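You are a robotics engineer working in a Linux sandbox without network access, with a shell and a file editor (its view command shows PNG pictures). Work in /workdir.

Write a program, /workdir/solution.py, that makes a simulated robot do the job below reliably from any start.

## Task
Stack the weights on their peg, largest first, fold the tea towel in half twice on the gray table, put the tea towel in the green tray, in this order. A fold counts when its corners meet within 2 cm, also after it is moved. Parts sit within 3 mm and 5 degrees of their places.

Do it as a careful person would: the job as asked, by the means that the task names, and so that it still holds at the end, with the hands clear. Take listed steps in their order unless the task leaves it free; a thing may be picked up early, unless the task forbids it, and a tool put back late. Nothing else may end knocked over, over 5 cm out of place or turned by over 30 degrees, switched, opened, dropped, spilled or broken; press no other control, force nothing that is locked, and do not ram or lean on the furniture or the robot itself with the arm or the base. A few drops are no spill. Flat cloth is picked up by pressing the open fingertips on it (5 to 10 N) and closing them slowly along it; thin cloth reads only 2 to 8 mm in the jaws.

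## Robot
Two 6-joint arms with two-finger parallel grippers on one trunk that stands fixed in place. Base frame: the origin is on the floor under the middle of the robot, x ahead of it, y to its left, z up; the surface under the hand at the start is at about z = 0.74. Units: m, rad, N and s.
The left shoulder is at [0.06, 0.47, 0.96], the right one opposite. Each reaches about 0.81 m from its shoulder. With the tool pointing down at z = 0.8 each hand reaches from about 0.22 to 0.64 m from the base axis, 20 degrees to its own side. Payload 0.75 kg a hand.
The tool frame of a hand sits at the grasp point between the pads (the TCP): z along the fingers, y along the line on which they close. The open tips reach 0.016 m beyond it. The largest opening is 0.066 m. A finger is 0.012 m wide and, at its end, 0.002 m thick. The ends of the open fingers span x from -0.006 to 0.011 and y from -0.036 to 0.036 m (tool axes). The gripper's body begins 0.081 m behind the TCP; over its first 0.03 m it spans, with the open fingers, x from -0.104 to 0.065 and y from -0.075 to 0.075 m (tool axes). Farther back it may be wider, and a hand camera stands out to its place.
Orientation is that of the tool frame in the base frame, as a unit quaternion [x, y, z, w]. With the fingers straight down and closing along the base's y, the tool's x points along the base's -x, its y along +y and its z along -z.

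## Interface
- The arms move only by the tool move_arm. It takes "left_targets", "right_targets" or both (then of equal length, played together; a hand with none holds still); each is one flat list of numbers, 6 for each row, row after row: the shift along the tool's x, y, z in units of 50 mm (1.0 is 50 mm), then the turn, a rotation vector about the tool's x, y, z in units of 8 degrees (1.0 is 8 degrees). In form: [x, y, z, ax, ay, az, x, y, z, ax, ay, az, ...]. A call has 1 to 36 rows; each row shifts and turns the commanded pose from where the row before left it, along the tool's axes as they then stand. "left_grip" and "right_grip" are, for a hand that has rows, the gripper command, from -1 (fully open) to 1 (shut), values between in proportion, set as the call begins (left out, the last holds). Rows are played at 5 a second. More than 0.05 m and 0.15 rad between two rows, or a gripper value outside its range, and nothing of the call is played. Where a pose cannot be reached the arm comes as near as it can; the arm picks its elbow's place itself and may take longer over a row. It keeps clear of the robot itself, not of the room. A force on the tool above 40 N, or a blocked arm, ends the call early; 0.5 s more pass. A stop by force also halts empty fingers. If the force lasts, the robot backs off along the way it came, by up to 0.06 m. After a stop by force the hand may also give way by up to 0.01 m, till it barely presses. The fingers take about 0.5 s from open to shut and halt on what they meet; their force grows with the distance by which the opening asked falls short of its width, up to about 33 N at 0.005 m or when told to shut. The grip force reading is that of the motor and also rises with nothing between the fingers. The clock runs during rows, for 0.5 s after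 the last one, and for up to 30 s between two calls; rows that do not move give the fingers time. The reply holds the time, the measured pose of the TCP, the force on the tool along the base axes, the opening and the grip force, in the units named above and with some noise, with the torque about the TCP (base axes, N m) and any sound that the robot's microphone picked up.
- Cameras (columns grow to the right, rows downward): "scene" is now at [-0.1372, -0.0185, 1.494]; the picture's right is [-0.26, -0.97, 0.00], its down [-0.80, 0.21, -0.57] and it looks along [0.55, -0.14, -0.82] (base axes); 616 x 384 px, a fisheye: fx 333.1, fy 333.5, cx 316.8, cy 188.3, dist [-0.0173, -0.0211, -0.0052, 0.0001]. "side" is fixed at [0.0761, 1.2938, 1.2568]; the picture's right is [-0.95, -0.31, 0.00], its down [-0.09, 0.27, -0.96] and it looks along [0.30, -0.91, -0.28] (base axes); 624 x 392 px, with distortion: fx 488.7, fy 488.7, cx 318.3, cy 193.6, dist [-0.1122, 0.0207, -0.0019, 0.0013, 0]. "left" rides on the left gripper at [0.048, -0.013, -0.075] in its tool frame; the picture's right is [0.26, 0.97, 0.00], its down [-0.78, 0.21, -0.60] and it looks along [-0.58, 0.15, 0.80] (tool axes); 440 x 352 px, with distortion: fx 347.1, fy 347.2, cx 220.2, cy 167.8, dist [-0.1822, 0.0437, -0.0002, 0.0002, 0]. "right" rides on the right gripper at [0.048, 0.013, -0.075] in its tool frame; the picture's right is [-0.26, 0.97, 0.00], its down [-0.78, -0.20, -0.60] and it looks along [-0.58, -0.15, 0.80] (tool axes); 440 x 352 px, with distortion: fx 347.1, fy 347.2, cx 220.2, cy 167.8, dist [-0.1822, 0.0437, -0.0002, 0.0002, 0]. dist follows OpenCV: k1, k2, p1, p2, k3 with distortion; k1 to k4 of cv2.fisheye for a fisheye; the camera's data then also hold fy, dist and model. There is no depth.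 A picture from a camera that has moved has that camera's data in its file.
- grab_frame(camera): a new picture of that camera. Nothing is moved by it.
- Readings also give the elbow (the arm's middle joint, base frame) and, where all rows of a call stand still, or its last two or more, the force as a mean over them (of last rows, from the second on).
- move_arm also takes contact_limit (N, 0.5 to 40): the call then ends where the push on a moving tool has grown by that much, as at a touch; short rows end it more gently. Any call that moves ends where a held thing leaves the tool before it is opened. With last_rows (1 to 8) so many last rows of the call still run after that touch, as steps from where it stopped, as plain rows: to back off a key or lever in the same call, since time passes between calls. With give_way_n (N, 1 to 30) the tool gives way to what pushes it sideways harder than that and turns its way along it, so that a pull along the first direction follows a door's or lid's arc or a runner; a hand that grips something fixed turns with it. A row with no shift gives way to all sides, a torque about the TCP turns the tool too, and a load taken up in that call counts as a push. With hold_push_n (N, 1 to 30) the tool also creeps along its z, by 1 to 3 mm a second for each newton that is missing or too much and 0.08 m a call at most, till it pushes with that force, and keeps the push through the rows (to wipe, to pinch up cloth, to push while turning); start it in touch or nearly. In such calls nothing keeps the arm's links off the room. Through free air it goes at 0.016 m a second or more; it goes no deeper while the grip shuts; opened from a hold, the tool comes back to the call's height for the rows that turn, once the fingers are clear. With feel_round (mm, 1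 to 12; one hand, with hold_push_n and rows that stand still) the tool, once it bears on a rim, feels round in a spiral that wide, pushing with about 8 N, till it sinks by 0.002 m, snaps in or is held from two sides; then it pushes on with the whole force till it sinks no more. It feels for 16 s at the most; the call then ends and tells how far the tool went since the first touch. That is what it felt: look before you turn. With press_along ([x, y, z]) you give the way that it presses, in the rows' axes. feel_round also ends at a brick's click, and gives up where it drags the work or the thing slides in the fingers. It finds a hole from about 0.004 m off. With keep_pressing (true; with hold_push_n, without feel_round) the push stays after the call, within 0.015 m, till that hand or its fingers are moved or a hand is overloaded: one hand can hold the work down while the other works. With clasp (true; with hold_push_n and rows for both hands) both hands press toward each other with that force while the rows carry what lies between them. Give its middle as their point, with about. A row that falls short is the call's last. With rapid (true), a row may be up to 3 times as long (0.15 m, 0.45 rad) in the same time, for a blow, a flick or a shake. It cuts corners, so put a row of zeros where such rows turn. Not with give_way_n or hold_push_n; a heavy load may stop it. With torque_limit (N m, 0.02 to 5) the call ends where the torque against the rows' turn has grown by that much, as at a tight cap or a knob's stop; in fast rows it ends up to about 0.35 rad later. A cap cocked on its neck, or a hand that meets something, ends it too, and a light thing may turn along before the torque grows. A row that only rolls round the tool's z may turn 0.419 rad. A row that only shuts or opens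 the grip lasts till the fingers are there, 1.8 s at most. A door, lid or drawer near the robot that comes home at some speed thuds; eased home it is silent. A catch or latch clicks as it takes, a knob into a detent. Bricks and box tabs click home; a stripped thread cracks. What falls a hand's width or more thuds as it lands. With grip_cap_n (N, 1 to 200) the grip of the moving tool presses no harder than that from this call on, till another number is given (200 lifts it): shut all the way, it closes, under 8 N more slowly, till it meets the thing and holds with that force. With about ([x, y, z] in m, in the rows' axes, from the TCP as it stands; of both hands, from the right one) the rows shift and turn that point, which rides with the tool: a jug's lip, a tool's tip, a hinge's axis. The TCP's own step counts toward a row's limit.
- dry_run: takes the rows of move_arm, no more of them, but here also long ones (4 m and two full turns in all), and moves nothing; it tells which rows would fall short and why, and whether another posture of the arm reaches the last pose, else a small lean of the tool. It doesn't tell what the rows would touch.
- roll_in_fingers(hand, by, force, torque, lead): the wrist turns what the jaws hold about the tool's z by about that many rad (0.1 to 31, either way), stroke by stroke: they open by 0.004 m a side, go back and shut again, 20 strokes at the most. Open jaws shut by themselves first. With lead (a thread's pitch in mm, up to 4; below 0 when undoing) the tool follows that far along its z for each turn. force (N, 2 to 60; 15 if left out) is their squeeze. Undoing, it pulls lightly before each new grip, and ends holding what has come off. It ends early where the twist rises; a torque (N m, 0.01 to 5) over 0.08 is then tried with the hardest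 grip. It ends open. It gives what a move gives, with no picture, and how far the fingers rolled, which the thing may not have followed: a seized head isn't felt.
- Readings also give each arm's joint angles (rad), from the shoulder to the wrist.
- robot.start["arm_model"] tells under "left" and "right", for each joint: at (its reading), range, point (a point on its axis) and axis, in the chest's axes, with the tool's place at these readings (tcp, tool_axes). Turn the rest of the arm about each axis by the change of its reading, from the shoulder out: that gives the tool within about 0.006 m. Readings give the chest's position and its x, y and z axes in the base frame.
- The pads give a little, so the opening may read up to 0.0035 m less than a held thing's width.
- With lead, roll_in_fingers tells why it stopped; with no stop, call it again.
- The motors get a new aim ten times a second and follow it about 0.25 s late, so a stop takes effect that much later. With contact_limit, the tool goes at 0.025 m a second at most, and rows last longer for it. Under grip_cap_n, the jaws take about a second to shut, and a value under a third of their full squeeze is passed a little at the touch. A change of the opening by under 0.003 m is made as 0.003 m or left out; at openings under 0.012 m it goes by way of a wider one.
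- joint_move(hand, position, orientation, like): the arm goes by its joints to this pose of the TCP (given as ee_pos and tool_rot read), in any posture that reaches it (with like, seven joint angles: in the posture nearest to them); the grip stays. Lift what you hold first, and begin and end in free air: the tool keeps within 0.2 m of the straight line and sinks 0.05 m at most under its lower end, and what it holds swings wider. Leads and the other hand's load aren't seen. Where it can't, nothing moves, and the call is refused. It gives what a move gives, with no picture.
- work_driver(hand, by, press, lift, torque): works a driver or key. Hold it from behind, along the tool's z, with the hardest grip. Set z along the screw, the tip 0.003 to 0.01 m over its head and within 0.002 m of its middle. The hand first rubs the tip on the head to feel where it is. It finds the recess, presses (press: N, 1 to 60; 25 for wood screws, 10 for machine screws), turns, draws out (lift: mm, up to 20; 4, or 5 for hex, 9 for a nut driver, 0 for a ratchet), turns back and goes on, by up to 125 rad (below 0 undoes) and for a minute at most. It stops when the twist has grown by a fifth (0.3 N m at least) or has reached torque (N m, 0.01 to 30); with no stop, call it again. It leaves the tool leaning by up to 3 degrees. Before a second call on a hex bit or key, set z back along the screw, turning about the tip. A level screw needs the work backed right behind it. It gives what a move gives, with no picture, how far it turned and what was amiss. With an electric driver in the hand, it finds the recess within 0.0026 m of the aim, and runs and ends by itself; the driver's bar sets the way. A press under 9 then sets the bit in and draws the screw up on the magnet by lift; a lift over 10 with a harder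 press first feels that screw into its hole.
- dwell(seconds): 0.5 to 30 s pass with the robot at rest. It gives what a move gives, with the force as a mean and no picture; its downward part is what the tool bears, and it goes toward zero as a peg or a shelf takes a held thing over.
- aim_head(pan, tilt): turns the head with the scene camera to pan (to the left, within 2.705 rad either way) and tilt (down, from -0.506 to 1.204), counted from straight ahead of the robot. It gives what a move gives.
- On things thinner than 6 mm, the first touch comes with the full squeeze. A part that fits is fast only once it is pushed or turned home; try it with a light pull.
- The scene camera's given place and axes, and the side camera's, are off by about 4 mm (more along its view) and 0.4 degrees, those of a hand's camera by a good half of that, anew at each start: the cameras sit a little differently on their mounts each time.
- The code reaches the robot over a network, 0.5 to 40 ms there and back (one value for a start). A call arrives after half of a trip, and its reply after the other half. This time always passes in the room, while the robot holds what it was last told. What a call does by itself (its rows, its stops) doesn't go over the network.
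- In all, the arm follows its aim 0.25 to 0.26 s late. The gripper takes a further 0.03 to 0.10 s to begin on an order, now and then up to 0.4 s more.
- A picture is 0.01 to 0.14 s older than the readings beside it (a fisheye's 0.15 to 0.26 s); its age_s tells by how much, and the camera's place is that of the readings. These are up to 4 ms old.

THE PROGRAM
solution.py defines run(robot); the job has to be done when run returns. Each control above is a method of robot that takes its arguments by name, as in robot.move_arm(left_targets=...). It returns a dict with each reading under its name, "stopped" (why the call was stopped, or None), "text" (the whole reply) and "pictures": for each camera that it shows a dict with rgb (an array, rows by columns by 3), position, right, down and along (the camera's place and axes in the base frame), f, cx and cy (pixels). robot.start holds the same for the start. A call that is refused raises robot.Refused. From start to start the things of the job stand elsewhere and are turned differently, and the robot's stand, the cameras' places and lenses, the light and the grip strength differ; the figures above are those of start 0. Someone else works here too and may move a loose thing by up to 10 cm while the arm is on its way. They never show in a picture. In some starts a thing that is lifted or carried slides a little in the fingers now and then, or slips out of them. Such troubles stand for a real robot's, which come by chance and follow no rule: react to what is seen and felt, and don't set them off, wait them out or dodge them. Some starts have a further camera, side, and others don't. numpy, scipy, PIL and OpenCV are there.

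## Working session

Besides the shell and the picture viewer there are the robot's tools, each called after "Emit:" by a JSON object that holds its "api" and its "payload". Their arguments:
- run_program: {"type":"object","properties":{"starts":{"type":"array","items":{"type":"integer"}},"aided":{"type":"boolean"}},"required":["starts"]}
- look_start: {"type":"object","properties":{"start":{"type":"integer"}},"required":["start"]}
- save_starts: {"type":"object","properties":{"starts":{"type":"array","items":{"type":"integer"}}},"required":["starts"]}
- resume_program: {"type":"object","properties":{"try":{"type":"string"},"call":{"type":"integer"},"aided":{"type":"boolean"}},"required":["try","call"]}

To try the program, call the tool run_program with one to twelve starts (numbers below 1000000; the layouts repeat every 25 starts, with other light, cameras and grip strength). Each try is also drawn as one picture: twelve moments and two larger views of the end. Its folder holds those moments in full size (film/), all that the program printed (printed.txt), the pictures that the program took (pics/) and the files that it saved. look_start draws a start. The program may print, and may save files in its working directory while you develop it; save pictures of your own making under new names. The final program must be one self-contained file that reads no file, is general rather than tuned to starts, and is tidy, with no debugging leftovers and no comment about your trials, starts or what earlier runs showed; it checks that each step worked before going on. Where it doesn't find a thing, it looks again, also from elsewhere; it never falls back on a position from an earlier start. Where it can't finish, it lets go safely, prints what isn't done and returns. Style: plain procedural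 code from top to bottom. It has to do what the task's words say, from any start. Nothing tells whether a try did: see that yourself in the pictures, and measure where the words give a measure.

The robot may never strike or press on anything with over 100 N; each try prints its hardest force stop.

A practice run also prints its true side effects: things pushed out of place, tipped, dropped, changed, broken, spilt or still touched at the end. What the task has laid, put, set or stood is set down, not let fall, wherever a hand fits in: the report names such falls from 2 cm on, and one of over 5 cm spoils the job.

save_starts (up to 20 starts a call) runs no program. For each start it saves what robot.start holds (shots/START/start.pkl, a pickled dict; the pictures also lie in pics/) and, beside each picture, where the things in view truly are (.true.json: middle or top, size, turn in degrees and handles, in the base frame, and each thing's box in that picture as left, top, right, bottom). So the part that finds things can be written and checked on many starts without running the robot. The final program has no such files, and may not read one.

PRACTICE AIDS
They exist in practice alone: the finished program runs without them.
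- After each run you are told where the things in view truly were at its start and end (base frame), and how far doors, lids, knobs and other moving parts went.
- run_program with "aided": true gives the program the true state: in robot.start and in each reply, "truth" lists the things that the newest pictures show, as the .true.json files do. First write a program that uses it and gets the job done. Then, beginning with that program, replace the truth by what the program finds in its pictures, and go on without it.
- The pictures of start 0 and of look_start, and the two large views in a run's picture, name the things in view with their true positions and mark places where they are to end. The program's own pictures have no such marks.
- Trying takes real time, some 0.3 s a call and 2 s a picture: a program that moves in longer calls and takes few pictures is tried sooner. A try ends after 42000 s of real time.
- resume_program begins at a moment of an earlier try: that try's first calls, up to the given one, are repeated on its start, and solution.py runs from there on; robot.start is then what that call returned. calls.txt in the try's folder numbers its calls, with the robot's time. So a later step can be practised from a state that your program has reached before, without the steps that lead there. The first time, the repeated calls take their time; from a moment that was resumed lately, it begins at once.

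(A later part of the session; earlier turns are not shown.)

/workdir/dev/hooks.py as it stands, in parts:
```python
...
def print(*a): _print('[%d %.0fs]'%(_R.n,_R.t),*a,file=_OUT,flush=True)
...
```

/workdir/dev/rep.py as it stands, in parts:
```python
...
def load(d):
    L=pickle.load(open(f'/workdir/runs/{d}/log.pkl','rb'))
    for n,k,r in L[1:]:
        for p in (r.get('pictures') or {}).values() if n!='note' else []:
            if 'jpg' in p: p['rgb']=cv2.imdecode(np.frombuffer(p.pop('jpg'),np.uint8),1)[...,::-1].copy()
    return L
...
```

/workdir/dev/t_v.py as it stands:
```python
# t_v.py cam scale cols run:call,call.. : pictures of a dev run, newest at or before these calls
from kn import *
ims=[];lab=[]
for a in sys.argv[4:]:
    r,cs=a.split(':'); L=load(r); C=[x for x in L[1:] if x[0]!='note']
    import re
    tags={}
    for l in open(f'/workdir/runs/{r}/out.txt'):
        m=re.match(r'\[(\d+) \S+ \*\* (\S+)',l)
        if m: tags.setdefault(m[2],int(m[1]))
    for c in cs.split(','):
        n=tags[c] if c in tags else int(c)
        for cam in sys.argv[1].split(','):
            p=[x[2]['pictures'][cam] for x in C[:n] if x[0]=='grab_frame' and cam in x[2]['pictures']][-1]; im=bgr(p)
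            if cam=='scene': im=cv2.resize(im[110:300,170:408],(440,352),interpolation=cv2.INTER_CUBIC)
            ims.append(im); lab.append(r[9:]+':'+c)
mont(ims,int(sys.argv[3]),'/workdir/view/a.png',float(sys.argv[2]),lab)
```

```bash
cd /workdir && cat src/50_weights.py
```

```text
# ---------------------------------------------------------------- stacking the weights

def close_picture(robot, arm):
    return add_colours(hand_picture(robot, arm), arm["white"])


def rise(robot, arm):
    """Lift the hand clear of the peg, going on if a slipping weight stops it once."""
    lack = TABLE_Z + SAFE_HEIGHT - arm["pose"][2, 3]
    clear = drawn_in(arm, shifted(arm["pose"], lack * UP), 0.0)
    if lack > 0.008 and try_go(robot, arm, clear):
        go(robot, arm, clear)


def survey(robot, arm, head):
    """A picture from the head with the arm out of its way."""
    park(robot, [arm])
    picture = scene_picture(robot, head)
    return add_colours(picture, white_of(picture["rgb"]))


def look_at(robot, arm, kind, place):
    """Pose of a weight or of the bare stand near a place, from two views of the hand camera; or None."""
    for _ in range(3):
        rise(robot, arm)
        facing, pictures = bearing(place - arm["shoulder"]), []
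        for back, yaw in ((0.09, facing + 0.45), (0.05, facing - 0.35)):
            view = frame(on_table(place - back * heading(yaw), SAFE_HEIGHT + 0.005), attitude(yaw))
            go(robot, arm, drawn_in(arm, view), width=OPENING, rest=2)
            pictures.append(close_picture(robot, arm))
        found = spot(pictures[-1], kind, place[2], place - 0.13, place + 0.13)
        if not found:
            break
        pose, moved = fit_disc(pictures, kind, found[0]), np.linalg.norm(found[0] - place) > 0.04
        if pose is not None and not moved:
            wreport(robot, arm, 'seen', kind, pose)  #D
            return pose
        place = found[0]
    return None


def on_rim(weight):
    return weight[2, 2] < 0.6


def lies_at(robot, arm, kind, place):
    pose = look_at(robot, arm, kind, place)
    return pose is not None and np.linalg.norm(pose[:3, 3] - place) < 0.008


def search(robot, arm, head, kind, place):
    """Look for a thing where it is thought to be, then where the head sees its like, then all over the board."""
    pose = look_at(robot, arm, kind, place)
    if pose is not None:
        return pose
    around = [np.array([x, y, place[2]]) for x in (0.34, 0.47, 0.6) for y in (0.42, 0.24)]
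    for place in spot(survey(robot, arm, head), kind, place[2]) + around:
        pose = look_at(robot, arm, kind, place)
        if pose is not None:
            return pose
    return None


def seat(count):
    """Height over the stand's foot of the middle of the weight that lies on this many others."""
    return BASE_HEIGHT + (count + 0.5) * THICKNESS


def stack_points(stand, count):
    """Points that bound the stand with this many weights on it."""
    weights = [(RADIUS[kind], seat(k) + THICKNESS / 2) for k, kind in enumerate(WEIGHTS[:count])]
    return carry(stand, circles((RADIUS["stand"], BASE_HEIGHT), *weights, *[(0.012, z) for z in (0.04, 0.06, 0.08, PEG_TOP)]))


def strain(arm, pose):
    """How awkward a pose is: too far out, too near the trunk, leaning too much, or with the wrist nearly straight."""
    tangent = np.cross(UP, pose[:3, 3] - arm["shoulder"])
    q = inverse(arm, frame(pose[:3, 3], pointing(pose[:3, 2], tangent)), arm["at"])
    rearmost = carry(pose, HAND_OUTLINE)[:, 0].min()
    return (200 * max(0.0, overreach(arm, pose) + 0.006) + 100 * max(0.0, TRUNK_FRONT - rearmost)
            + 4 * max(0.0, np.arccos(-pose[2, 2]) - 0.6) + 8 * max(0.0, 0.35 - np.sin(q[4]) * np.cos(q[3])))


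def lean_for(arm, stand):
    """How far the fingers have to lean from the peg for the hand to reach over it."""
    tip = carry(stand, (PEG_TOP + 0.02) * UP)
    for lean in np.arange(0.15, 0.8, 0.02):
        pose = tips_at(tip, swing(UP, stand[:3, 2]) @ attitude(bearing(tip - arm["shoulder"]), lean))
        if overreach(arm, pose) < -0.02:
            break
    return lean, pose


def measure_peg(robot, arm, stand, count):
    """The stand's pose from two close views of the free end of its peg, or None."""
    over, pictures = lean_for(arm, stand)[1], []
    for roll in (0.6, -0.6):
        go(robot, arm, over @ frame(np.zeros(3), turn(roll * UP)), speed=0.15, rest=2)
        pictures.append(close_picture(robot, arm))
    guesses = [shifted(stand, by) for by in np.vstack([np.zeros(3), circles((0.004, 0.0), count=4)])]
    return best_fit(pictures, [peg_above(seat(count) - 0.005)], guesses, [0.004, 0.004, 0.003, 0.04, 0.04], (16, 10, 6, 4, 3, 3))


def inspect_stack(robot, arm, head, stand, count):
    """The pose of the stand and the number of weights that sit on it, given what they are thought to be."""
    for count in [count, *range(count, -1, -1)]:
        kind, height = (WEIGHTS[count - 1], seat(count - 1)) if count else ("stand", 0.0)
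        top = search(robot, arm, head, kind, carry(stand, max(height, BASE_HEIGHT / 2) * UP))
        if top is None or on_rim(top):
            continue
        if count and np.linalg.norm(top[:3, 3] - carry(stand, height * UP)) < 0.006:
            top[:3, :3] = stand[:3, :3]
        found = measure_peg(robot, arm, top @ frame(-height * UP), count)
        if found is not None and np.linalg.norm(top[:3, 3] - carry(found, height * UP)) < 0.006:
            wreport(robot, arm, 'peg', 'stand', found)  #D
            return found, count
    raise Trouble("the peg stand is not to be found")


def good_place(stand, home, board, towel, weights):
    """A place near the stand's home where it stands firmly on the board, clear of the towel and of the loose weights.

    A stand that is too far off the board for that stays where it is."""
    places = table_grid(home - 0.04, home + 0.041, 0.002, TABLE_Z + BOARD_HEIGHT).reshape(-1, 3)
    places = places[np.linalg.norm((places - home)[:, :2], axis=1) < 0.041]
    inside = depth_in(board, BOARD_HALF, places)
    cost = 0.2 * np.linalg.norm((places - stand[:3, 3])[:, :2], axis=1)
    cost += 5 * np.maximum(0, 0.014 - inside) + np.maximum(0, 0.024 - inside)
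    if towel is not None:
        aside = (np.abs((places - towel["middle"]) @ towel["axes"].T) - towel["half"]).max(1)
        cost += 0.7 * np.maximum(0, 0.075 - aside)
    for kind, place in weights.items():
        free = np.linalg.norm((places - place)[:, :2], axis=1) - RADIUS[kind] - RADIUS["stand"]
        cost += 10 * np.maximum(0, 0.014 - free)
    return places[cost.argmin()] if inside[cost.argmin()] > 0.002 else stand[:3, 3]


def move_stand(robot, arm, stand, place):
    """Take the stand by its peg and set it down upright at a place."""
    over, axis = lean_for(arm, stand)[1], stand[:3, 2]
    go(robot, arm, over, width=0.04)
    go(robot, arm, shifted(over, -0.052 * axis), speed=0.08)
    close_slowly(robot, [arm], [0.02, 0.0])
    if arm["width"] > 0.005:
        held = np.linalg.inv(stand) @ arm["pose"]
        goal = frame(place, swing(axis, UP) @ stand[:3, :3]) @ held
        lifted = shifted(goal, on_table(stand[:3, 3], BOARD_HEIGHT + 0.009) - place)
        wreport(robot, arm, 'grip', 'stand', stand)  #D
        if not try_go(robot, arm, lifted, shifted(goal, 0.009 * UP), speed=0.04, free=False):
            settle(robot, [(arm, shifted(goal, 0.007 * UP))], within=0.002)
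            try_go(robot, arm, shifted(goal, -0.002 * UP), speed=0.025, free=False)
        wreport(robot, arm, 'set', 'stand', arm['pose'] @ np.linalg.inv(held))  #D
    set_jaws(robot, [arm], 0.045, rows=1)
    rise(robot, arm)


def hand_gap(pose, width, points):
    """The least distance of these points from the fingers and the body of the hand."""
    x, y, z = carry(np.linalg.inv(pose), points).T
    back, out = FINGERTIPS[2] - z, np.abs(y) - width / 2
    fingers = np.max([np.abs(x - FINGERTIPS[0]) - 0.008 - 0.3 * back, out - 0.003 - 0.4 * back, -out, -back], axis=0)
    body = np.max([x - 0.07, -0.104 - x, np.abs(y) - 0.075, z + 0.072], axis=0)
    return np.minimum(fingers, body).min()


def grasp_for(arm, kind, weight, lean, opening, obstacles, tried):
    """The axes of a grasp across a weight that is easy on the arm, clear of everything else and unlike those tried."""
    middle, tilt = weight[:3, 3], swing(UP, weight[:3, 2] if weight[2, 2] < np.cos(0.11) else UP)
    facing, lowest, choices = bearing(middle - arm["shoulder"]), carry(weight, parts_of(kind)[0])[:, 2].min(), []
    for more in (0.0, 0.15, 0.3):
        for yaw in np.arange(-2.55, 2.6, 0.15):
            axes = tilt @ attitude(facing + yaw, lean + more)
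            pose = frame(middle - axes @ WEIGHT_HOLD, axes)
            tips = carry(pose, FINGERTIPS)[2] - abs(axes[2, 1]) * opening / 2
            cost = (0.1 * abs(yaw) + more + strain(arm, pose) + 200 * max(0.0, 0.012 - hand_gap(pose, opening, obstacles))
                    + 150 * max(0.0, lowest + 0.003 - tips) + 0.3 * sum(axes[:, 0] @ other[:, 0] > 0.97 for other in tried))
            choices.append((cost, axes))
    print('grasp', kind, np.argmin([c for c, _ in choices]), round(min(c for c, _ in choices), 2), round(lean, 2))  #D
    return min(choices, key=lambda choice: choice[0])[1]


def tip_over(robot, arm, kind, weight, board, obstacles):
    """Nudge a weight that stands on its rim onto the side that has more room. Returns where it should then lie."""
    middle, radius = weight[:3, 3], RADIUS[kind]
    axis = heading(bearing(weight[:3, 2]))
    way = max(axis, -axis, key=lambda way:
              min(0.03, np.linalg.norm(obstacles - middle - 0.025 * way, axis=1).min()) - 0.02 * way[1])
    ground = BOARD_HEIGHT if not board or depth_in(board, BOARD_HALF, middle[None])[0] > 0 else 0.0
    behind = on_table(middle - 0.022 * way, ground + 2 * radius - 0.005)
    poses = [leaned_out(arm, behind, attitude(bearing(way) + side * np.pi / 2), pivot)
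             for side in (1, -1) for pivot in (way, None)]
    start = min(poses, key=lambda pose: strain(arm, pose) + 0.3 * pose[:3, 0] @ unit(middle - arm["shoulder"]))
    go(robot, arm, frame(on_table(start[:3, 3], SAFE_HEIGHT), start[:3, :3]), shifted(start, 0.025 * UP), width=0.0)
    if ease_down(robot, arm, start) < 0.005:
        try_go(robot, arm, shifted(start, 0.034 * way), speed=0.025, free=False, contact_limit=16)
    rise(robot, arm)
    return on_table(middle + (radius + THICKNESS / 2) * way, BOARD_HEIGHT + 0.003)


def holds_weight(arm, kind):
    return abs(arm["width"] - 1.95 * RADIUS[kind] + 0.001) < 0.005


def held_pose(robot, arm, kind, held):
    """The pose in the hand of a weight that was last held like this, or None if it is no longer there."""
    if not holds_weight(arm, kind):
        return None
    picture = close_picture(robot, arm)
    slides = [frame(held[:3, 3] + [x, 0, z], turn(pitch * LEFT) @ held[:3, :3])
              for x, z in ((0, 0), (0.004, 0), (-0.004, 0), (0, 0.004)) for pitch in (0, -0.25, 0.25)]
    pose = best_fit([picture], parts_of(kind), [picture["tool"] @ slide for slide in slides],
                    [0.005, 0.002, 0.003, 0.2, 0.03], (20, 14, 9, 6, 4, 4))
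    return None if pose is None else np.linalg.inv(picture["tool"]) @ pose


def pick_weight(robot, arm, kind, weight, lean, obstacles, tried):
    """Grasp a weight and lift it a little, adding the grasp to those tried. Returns its pose in the hand, or None."""
    opening = min(OPENING, 2 * RADIUS[kind] + 0.016)
    axes, axis = grasp_for(arm, kind, weight, lean, opening, obstacles, tried), weight[:3, 2]
    tried.append(axes)
    ready = frame(weight[:3, 3] - axes @ WEIGHT_HOLD + 0.03 * axis, axes)
    go(robot, arm, frame(on_table(ready[:3, 3], SAFE_HEIGHT), axes), ready, rest=2)
    weight = best_fit([close_picture(robot, arm)], parts_of(kind), [weight],
                      [0.003, 0.003, 0.002, 0.06, 0.06], (14, 10, 7, 5, 3, 3))
    if weight is None:
        return None
    wreport(robot, arm, 'ready', kind, weight)  #D
    grasp = frame(weight[:3, 3] - axes @ WEIGHT_HOLD, axes)
    go(robot, arm, shifted(grasp, 0.018 * axis), speed=0.06, width=opening)
    settle(robot, [(arm, shifted(grasp, 0.018 * axis))])
    if ease_down(robot, arm, grasp) > 0.005:
        return None
    if arm["way"].any():
        settle(robot, [(arm, grasp)], within=0.0015, tries=2)
    if arm["force"][2] > BEARING_FORCE:
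        try_go(robot, arm, shifted(arm["pose"], 0.001 * UP), speed=0.025, free=False)
    wreport(robot, arm, 'at', kind, arm['pose'] @ np.linalg.inv(grasp) @ weight)  #D
    set_jaws(robot, [arm], 0.0, rows=1, grip_cap_n=30)
    held = np.linalg.inv(arm["pose"]) @ weight
    held = frame(held[:3, 3] * [1, 0, 1], pointing(held[:3, 2] * [1, 0, 1], LEFT))
    if holds_weight(arm, kind) and not try_go(robot, arm, shifted(grasp, 0.015 * UP), speed=0.06, rest=2):
        grasped, held = held, held_pose(robot, arm, kind, held)
        held is None or wreport(robot, arm, 'held', kind, arm['pose'] @ held)  #D
        if held is not None and np.linalg.norm(held[:3, 3] - grasped[:3, 3]) < 0.004 + 0.0006 * len(tried):
            return held
        ease_down(robot, arm, grasp if held is None else frame(weight[:3, 3] - axes @ held[:3, 3], axes))
    set_jaws(robot, [arm], opening, rows=1)
    return None


def thread_weight(robot, arm, kind, held, stand, count):
    """Carry the held weight over the peg and down it to its seat. Returns whether it got there."""
    axis, facing = stand[:3, 2], bearing(stand[:3, 3] - arm["shoulder"])
    touch, aside = PEG_TOP + THICKNESS / 2, np.zeros(3)

    def square(axes):
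        return swing(axes @ held[:3, 2], axis) @ axes

    def at(height, axes):
        return frame(carry(stand, height * UP) - axes @ (held[:3, 3] + aside) + LEAN_ALLOWANCE * (axes[:, 2] + axis), axes)

    axes = min((square(attitude(facing + yaw)) for yaw in np.arange(-1.5, 1.6, 0.25)), key=lambda axes:
               0.3 * axes[:, 0] @ heading(facing) + strain(arm, at(touch, axes)) + strain(arm, at(seat(count), axes)))
    lifted = frame(on_table(arm["pose"][:3, 3], SAFE_HEIGHT), square(arm["pose"][:3, :3]))
    if try_go(robot, arm, lifted, at(touch + 0.025, axes), speed=0.15):
        return False
    for _ in range(6):
        if try_go(robot, arm, at(touch + 0.008, square(axes)), speed=0.05, rest=2):
            return False
        before, held = held, held_pose(robot, arm, kind, held)
        if held is None:
            return False
        if np.linalg.norm(gap(held, before) * [1, 1, 1, 0.03, 0.03, 0.03]) < 0.003:
            settle(robot, [(arm, at(touch + 0.004, square(axes)))], within=0.0006, tries=5)
            wreport(robot, arm, 'over', kind, arm['pose'] @ held, stand)  #D
            if ease_down(robot, arm, at(touch - 0.016, arm["pose"][:3, :3])) < 0.008:
                break
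            aside = turn(2.4 * UP) @ aside if aside.any() else 0.002 * AHEAD
    else:
        return False
    wreport(robot, arm, 'in', kind, arm['pose'] @ held, stand)  #D
    lack = ease_down(robot, arm, at(seat(count), square(axes)))
    wreport(robot, arm, 'seat', kind, arm['pose'] @ held, stand)  #D
    tip = peg_above(min(seat(count + 1) + lack, PEG_TOP - 0.008))
    if best_fit([close_picture(robot, arm)], [tip], [stand], [0.003, 0.003, 0.003, 0.04, 0.04], (16, 10, 6, 4, 4)) is not None:
        return True
    print('PEG NOT SEEN')  #D
    return ease_down(robot, arm, at(seat(count) - 0.02, square(axes))) > 0.008 or not holds_weight(arm, kind)


def put_back(robot, arm, grasp):
    """Set a weight down again where it was taken from."""
    rise(robot, arm)
    if arm["width"] > 0.01:
        try_go(robot, arm, frame(on_table(grasp[:3, 3], SAFE_HEIGHT), grasp[:3, :3]), shifted(grasp, 0.02 * UP), speed=0.12)
        ease_down(robot, arm, grasp)


def stack_weights(robot, arm, head):
    """Stack all the weights. Returns the pose of their stand."""
    picture = survey(robot, arm, head)
    level = TABLE_Z + BOARD_HEIGHT + 0.005
    anywhere = np.array([0.45, 0.35, level])
    places = {kind: (spot(picture, kind, level) + [anywhere])[0] for kind in RADIUS}
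    board, towel = find_board(picture, np.mean(list(places.values()), axis=0)), find_flat_towel(picture)
    stand, count = inspect_stack(robot, arm, head, frame(on_table(places.pop("stand"), BOARD_HEIGHT)), 0)
    home = carry(stand, PEG_TOP / 2 * UP)
    for _ in range(3 if board else 0):
        place = good_place(stand, home, board, towel, places)
        print('place', (place - stand[:3, 3]).round(3), (place - home).round(3))  #D
        if not 0.01 < np.linalg.norm((place - stand[:3, 3])[:2]) < 0.055:
            break
        move_stand(robot, arm, stand, place)
        stand, count = inspect_stack(robot, arm, head, frame(place), 0)
    tried = {kind: [] for kind in WEIGHTS}
    for _ in range(25):
        kind = WEIGHTS[count]
        weight = search(robot, arm, head, kind, places[kind])
        if weight is None:
            raise Trouble(f"the {kind} weight is not to be found")
        places[kind] = weight[:3, 3]
        obstacles = [stack_points(stand, count)] + [places[other] + parts_of(other)[0] for other in WEIGHTS[count + 1:]]
        if board and weight[2, 3] < TABLE_Z + 0.011:
            obstacles.append(box_points(board, BOARD_HALF, BOARD_HEIGHT + 0.01))
        if on_rim(weight):
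            places[kind] = tip_over(robot, arm, kind, weight, board, np.vstack(obstacles))
            continue
        held = pick_weight(robot, arm, kind, weight, lean_for(arm, stand)[0], np.vstack(obstacles), tried[kind])
        if held is not None:
            grasp = frame(weight[:3, 3] - arm["pose"][:3, :3] @ held[:3, 3], arm["pose"][:3, :3])
            threaded = thread_weight(robot, arm, kind, held, stand, count)
            if not threaded:
                put_back(robot, arm, grasp)
            set_jaws(robot, [arm], min(OPENING, 2 * RADIUS[kind] + 0.016), rows=1)
            go(robot, arm, shifted(arm["pose"], 0.025 * stand[:3, 2]), speed=0.05)
            if threaded or lies_at(robot, arm, kind, carry(stand, seat(count) * UP)):
                count += 1
        stand, count = inspect_stack(robot, arm, head, stand, count)
        if count == len(WEIGHTS):
            return stand
    raise Trouble("the weights would not go on their peg")
```

```bash
cd /workdir && sed -n 253,264p runs/053_start235/calls.txt | cut -c1-260; cd dev && cat kn.py | head -40; python3 - <<'E'
from kn import *
L=load('053_start235'); C=[x for x in L[1:] if x[0]!='note']
for n in range(254,263):
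    x=C[n-1]; r=x[2]
    print(n,x[0],{k:(len(v)//6 if 'targets' in k else v) for k,v in x[1].items()}, r.get('time_s'), r.get('stopped'), r.get('left_ee_pos'), r.get('left_width'), r.get('left_grasp_force'), r.get('left_ft_force'))
    if n in(260,261): print(r['text'][:900]); print(np.reshape(x[1]['left_targets'],(-1,6)).round(2))
E
python3 t_v.py left 1.3 3 053_start235:249,258,263
```

```text
253 338.4 s move_arm
254 339.4 s move_arm
255 341.9 s move_arm
256 343.4 s move_arm
257 344.9 s move_arm
258 344.9 s grab_frame
259 347.1 s move_arm
260 348.1 s move_arm
261 349.6 s move_arm
262 353.8 s move_arm
263 353.8 s grab_frame
264 356.4 s move_arm
from rep import *
exec(open('/workdir/exp/known.py').read())
GAUGE={0:(2,-2.7),2:(-1.6,-.7),5:(9.6,-3.9),7:(1.4,0),8:(1.9,-.3),9:(-.2,-3.9),10:(-6.4,-.5),13:(0,-1.5),15:(.3,-2.9),24:(-.8,-2.1)}
def kpics(r):
    L=load(r); rob=types.SimpleNamespace(start=L[0][2]); arms=[make_arm(rob,h) for h in('left','right')]
    s,SP=known_start(rob,arms); arms,P=pics(L,arms)
    for p in P:
        if p['hand']=='scene': p['pose']=SP
    return arms,P,np.r_[GAUGE[s],0]/1000
def cpics(r):
    "pictures of a run with its own calibration (or the stored one); also tags -> (call, towel truth, right arm pose)"
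    import re,copy
    L=load(r); rob=types.SimpleNamespace(start=L[0][2]); arms=[make_arm(rob,h) for h in('left','right')]
    cal=[x for n,k,x in L if n=='note' and k=='cal']; lib.print=lambda *a:0
    if cal:
        for a,b in zip(arms,cal[-1]['arms']): a['errors']=b['errors']; a['white']=b['white']
        arms,P=pics(L,arms)
        for p in P:
            if p['hand']=='scene': p['pose']=p['pose']@cal[-1]['head']
    else: arms,P,_=kpics(r)
    C=[x for x in L[1:] if x[0]!='note']; tags={}
    for l in open(f'/workdir/runs/{r}/out.txt'):
        m=re.match(r'\[(\d+) \S+ \*\* (\S+)',l)
        if m:
            n=int(m[1]); T=[t for _,_,x in C[:n] for t in x.get('truth',[]) if t['name']=='tea towel']; last=[x for _,_,x in C[:n] if 'left_ee_pos' in x][-1]
            for a in arms: take_reading(a,last)
            tags[m[2]]=dict(call=n,C=np.array(T[-1]['own_corners']) if T else None,T=T[-1] if T else None,arms=copy.deepcopy(arms),**{h:([p for p in P if p['hand']==h and n-4<p['call']<=n] or [None])[-1] for h in('left','right','scene')})
    return arms,P,tags
def mm(v): return str(np.round(np.asarray(v)*1000).astype(int).tolist()).replace(' ','')
lib.mm=mm
254 move_arm {'left_targets': 2} 339.4 None [0.5413, 0.4684, 0.7821] 0.0461 0.1 [4.1, 1.1, -3.2]
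255 move_arm {'contact_limit': 16, 'left_targets': 6} 341.9 None [0.5422, 0.4597, 0.7656] 0.0461 0.0 [-3.6, 0.1, 1.4]
256 move_arm {'grip_cap_n': 30, 'left_targets': 1, 'left_grip': 1.0} 343.4 None [0.5426, 0.4598, 0.7654] 0.0288 31.7 [-4.2, -1.0, 1.8]
257 move_arm {'left_targets': 5} 344.9 None [0.54, 0.4595, 0.7747] 0.0288 32.1 [4.0, 0.3, -3.3]
258 grab_frame {'camera': 'left'} None None None None None None
259 move_arm {'contact_limit': 16, 'left_targets': 4} 347.1 None [0.5431, 0.4639, 0.7715] 0.0288 31.7 [-3.1, -0.4, 1.4]
260 move_arm {'left_targets': 1, 'left_grip': -0.3939393939393938} 348.1 None [0.5437, 0.4643, 0.7719] 0.0461 0.1 [-1.7, -0.1, 1.9]
time_s: 348.1
left_ee_pos: [0.5437, 0.4643, 0.7719]
left_tool_rot: [0.65, 0.694, -0.173, 0.257]
left_ft_force: [-1.7, -0.1, 1.9]
left_mean force: [-1.41, -0.52, 1.1]
left_ft_torque: [-0.07, 0.06, -0.08]
left_width: 0.0461
left_grasp_force: 0.1
left_joint angles: [-0.234, 0.759, 0.0, 1.555, 0.777, 0.997, -2.234]
left_elbow: [0.303, 0.528, 1.1359]
right_ee_pos: [0.2683, -0.6602, 1.0004]
right_tool_rot: [-0.003, 1.0, 0.011, -0.005]
right_ft_force: [-0.3, -0.5, 0.2]
right_mean force: [-0.18, 0.22, 0.02]
right_ft_torque: [0.02, 0.01, -0.03]
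right_width: 0.0659
right_grasp_force: 0.1
right_joint angles: [-0.745, -0.216, 0.0, 2.007, 0.009, 1.374, -0.752]
right_elbow: [0.0561, -0.4659, 1.2659]
left joints allow a turn about the tool's z of: [0.698, -5.236]
chest position: [0.0001, -0.0002, 0.96]
chest axes: [[1.0, 0.0, 0.0], [0.0, 1.0, 0.0], [0.0, 0.0, 1.0]]
head pan, tilt: [-0.002, 0.881]
heard
[[ 0.  0. -0. -0. -0. -0.]]
261 move_arm {'left_targets': 5} 349.6 None [0.5428, 0.464, 0.8849] 0.0461 0.1 [-0.5, -1.0, -3.8]
time_s: 349.6
left_ee_pos: [0.5428, 0.464, 0.8849]
left_tool_rot: [0.649, 0.692, -0.176, 0.262]
left_ft_force: [-0.5, -1.0, -3.8]
left_ft_torque: [0.01, -0.11, 0.06]
left_width: 0.0461
left_grasp_force: 0.1
left_joint angles: [-0.237, 0.539, 0.0, 1.524, 0.7, 1.189, -2.051]
left_elbow: [0.26, 0.518, 1.187]
right_ee_pos: [0.2683, -0.6602, 1.0004]
right_tool_rot: [-0.003, 1.0, 0.011, -0.005]
right_ft_force: [0.0, 0.3, 0.1]
right_ft_torque: [0.04, -0.01, -0.02]
right_width: 0.0659
right_grasp_force: 0.0
right_joint angles: [-0.745, -0.216, 0.0, 2.007, 0.009, 1.374, -0.752]
right_elbow: [0.0561, -0.4659, 1.2659]
left joints allow a turn about the tool's z of: [0.873, -5.061]
chest position: [0.0001, -0.0002, 0.96]
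chest axes: [[1.0, 0.0, 0.0], [0.0, 1.0, 0.0], [0.0, 0.0, 1.0]]
head pan, tilt: [-0.002, 0.881]
heard: thud
[[-0.43  0.09 -0.58 -0.14  0.    0.08]
 [-0.47  0.14 -0.66 -0.07 -0.02  0.06]
 [-0.46  0.09 -0.63 -0.03 -0.03  0.03]
 [-0.23  0.03 -0.31  0.   -0.02  0.01]
 [ 0.    0.    0.    0.   -0.    0.  ]]
262 move_arm {'left_targets': 18, 'left_grip': -1.0} 353.8 None [0.5035, 0.2586, 0.8965] 0.0659 0.1 [-6.0, 2.4, -0.1]
```

View /workdir/view/a.png

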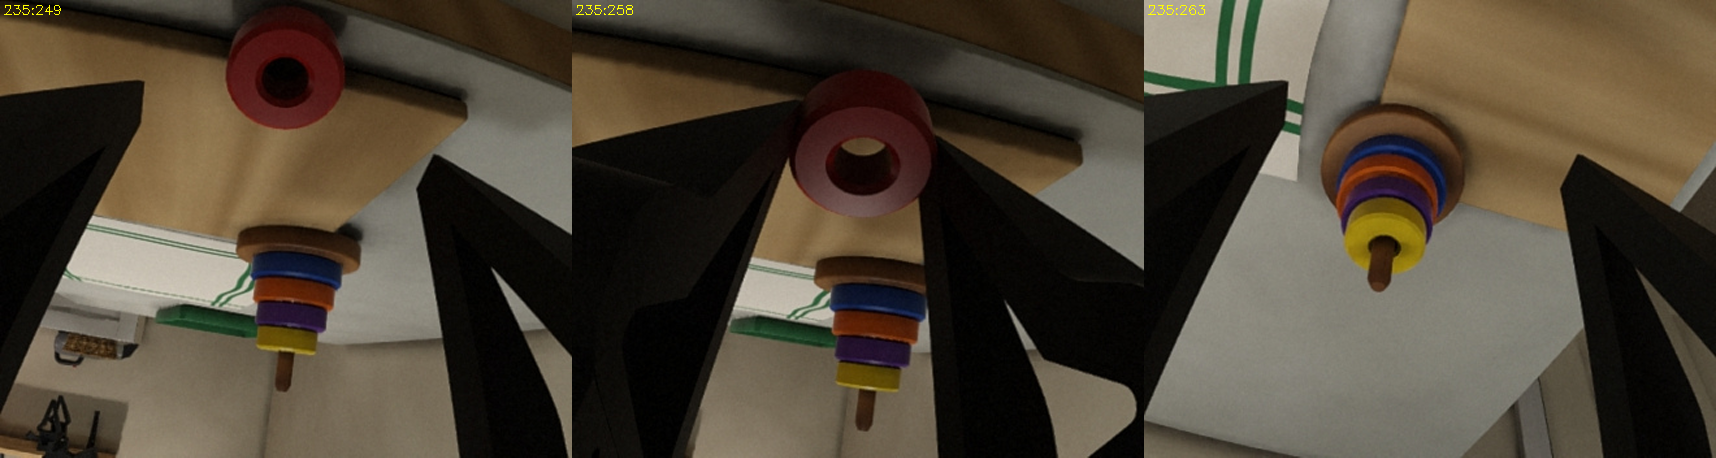

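```bash
cd /workdir && cat src/35_scene.py | sed -n 1,132p | grep -n -A12 -E "^def (table_grid|depth_in|box_points|find_board)"; grep -n -A10 -E "^def (overreach|swing|on_table|drawn_in|leaned_out|table_grid)" src/20_geom.py; for d in runs/05[123]_*; do echo -n "${d#runs/}: "; grep -E "## (at|held)" $d/out.txt | awk '{printf "%s ", substr($4,1,1) substr($5,1,1)}' | sed 's/a\(.\) h./\1/g'; echo; done
```

```text
7:def table_grid(low, high, cell, z=TABLE_Z + 0.002):
8-    x, y = np.meshgrid(np.arange(low[0], high[0], cell), np.arange(low[1], high[1], cell), indexing="ij")
9-    return np.stack([x, y, np.full_like(x, z)], -1)
10-
11-
12-def disc(size):
13-    return cv2.getStructuringElement(cv2.MORPH_ELLIPSE, (size, size))
14-
15-
16-def opened(mask, size):
17-    return cv2.morphologyEx(mask.astype(np.uint8), cv2.MORPH_OPEN, disc(size)) > 0
18-
19-
--
91:def find_board(picture, near):
92-    grid, view = overview(picture, TABLE_Z + BOARD_HEIGHT / 2)
93-    warmth = (view[..., 0] - view[..., 2]) / (view[..., 0] + 0.1)
94-    wood = (warmth > 0.15) & (view[..., 1] > 0.72 * view[..., 0]) & (view[..., 0] > 0.5)
95-    pale = (np.abs(warmth) < 0.15) & (view.min(2) > 0.4)
96-    return best_box(grid, wood.astype(np.float32) - pale, BOARD_HALF, np.arange(-30, 31, 2), 0.01,
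97-                    np.linalg.norm(grid - near, axis=2) < 0.11)
98-
99-
100:def box_points(box, half, height):
101-    """Points all over the top of the tray or the board."""
102-    steps = table_grid(-half, half + 0.001, 0.005).reshape(-1, 3)
103-    return on_table(box["middle"], height) + steps[:, :2] @ [box["axis"], np.cross(UP, box["axis"])]
104-
105-
106:def depth_in(box, half, points):
107-    """How far these points lie inside the outline of the tray or the board."""
108-    return (half - np.abs((points - box["middle"]) @ np.c_[box["axis"], np.cross(UP, box["axis"])])).min(1)
109-
110-
111-def find_table_edge(picture):
112-    """How far ahead the pale table top begins, straight in front of the robot."""
113-    grid, view = overview(picture, TABLE_Z)
114-    row = np.median(view[:, np.abs(grid[0, :, 1]) < 0.12], axis=1)
115-    pale = (row.min(1) > 0.4) & (np.ptp(row, axis=1) < 0.25 * row.max(1))
116-    return grid[np.argmax(np.convolve(pale, np.ones(12), "valid") == 12), 0, 0]
117-
118-
16:def swing(a, b):
17-    """The smallest turn that takes one direction to another."""
18-    return turn(unit(np.cross(a, b)) * np.arccos(np.clip(unit(a) @ unit(b), -1, 1)))
19-
20-
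21-def frame(position, rotation=np.eye(3)):
22-    pose = np.eye(4)
23-    pose[:3, :3], pose[:3, 3] = rotation, position
24-    return pose
25-
26-
--
48:def on_table(point, height=0.0):
49-    return np.array([point[0], point[1], TABLE_Z + height])
50-
51-
52-def pointing(along, closing):
53-    """Tool axes with the fingers along one direction, closing as nearly as can be along another."""
54-    along = unit(along)
55-    closing = unit(closing - along * (closing @ along))
56-    return np.c_[np.cross(closing, along), closing, along]
57-
58-
--
183:def overreach(arm, pose):
184-    """How far the wrist would be beyond its comfortable range; negative within it."""
185-    out = pose[:3, 3] - arm["wrist"] * pose[:3, 2] - arm["shoulder"]
186-    return np.linalg.norm(out) + 0.3 * max(0.0, -out[2] - 0.02) - REACH
187-
188-
189:def drawn_in(arm, pose, margin=0.01):
190-    """The pose, shifted toward the shoulder as far as reaching it needs."""
191-    for _ in range(3):
192-        inward = -heading(bearing(pose[:3, 3] - arm["wrist"] * pose[:3, 2] - arm["shoulder"]))
193-        pose = shifted(pose, max(0.0, overreach(arm, pose) + margin) * inward)
194-    return pose
195-
196-
197-def fingertips(arm):
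198-    return carry(arm["pose"], FINGERTIPS)
199-
--
205:def leaned_out(arm, point, axes, pivot=None, margin=0.004):
206-    """The pose with the fingertips at a point, leaning outward about the pivot as far as reaching it needs."""
207-    outward = unit(np.cross(point - arm["shoulder"], UP))
208-    pivot = outward if pivot is None else pivot * np.sign(pivot @ outward)
209-    for lean in np.arange(0, 1.0, 0.02):
210-        pose = tips_at(point, turn(pivot * lean) @ axes)
211-        if overreach(arm, pose) < -margin:
212-            break
213-    return pose
051_start157: b o p y r 
051_start205: b o p y r 
051_start208: b o p y r 
051_start211: b b o p p y r 
051_start212: b o p y r 
051_start213: b o p y y r 
051_start214: b o p y r 
051_start215: b o p y r 
051_start216: b o p p y r 
051_start217: ab ab b o p y r r 
051_start218: b o p y r r 
051_start219: b o p y r 
052_start208: b o p y r 
052_start213: b o p y r 
052_start216: b o ao o p y r 
052_start220: b o p y r 
052_start221: b o p y r 
052_start222: b o p y r 
052_start223: b o p y r 
052_start224: b o o p y r r 
052_start225: b o p y r 
052_start226: b o p y r 
052_start227: b o ap p p y r 
052_start228: b o p y r 
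053_start226: b o p p y r 
053_start229: b o p y r 
053_start230: b o p y r 
053_start231: b o p y r 
053_start232: b o p y r 
053_start233: b o p y r 
053_start234: b o p y r 
053_start235: b o o p y r 
053_start236: b o p y r 
053_start237: b o p y r 
053_start238: b o p y y r 
053_start239: b o p y r 
```

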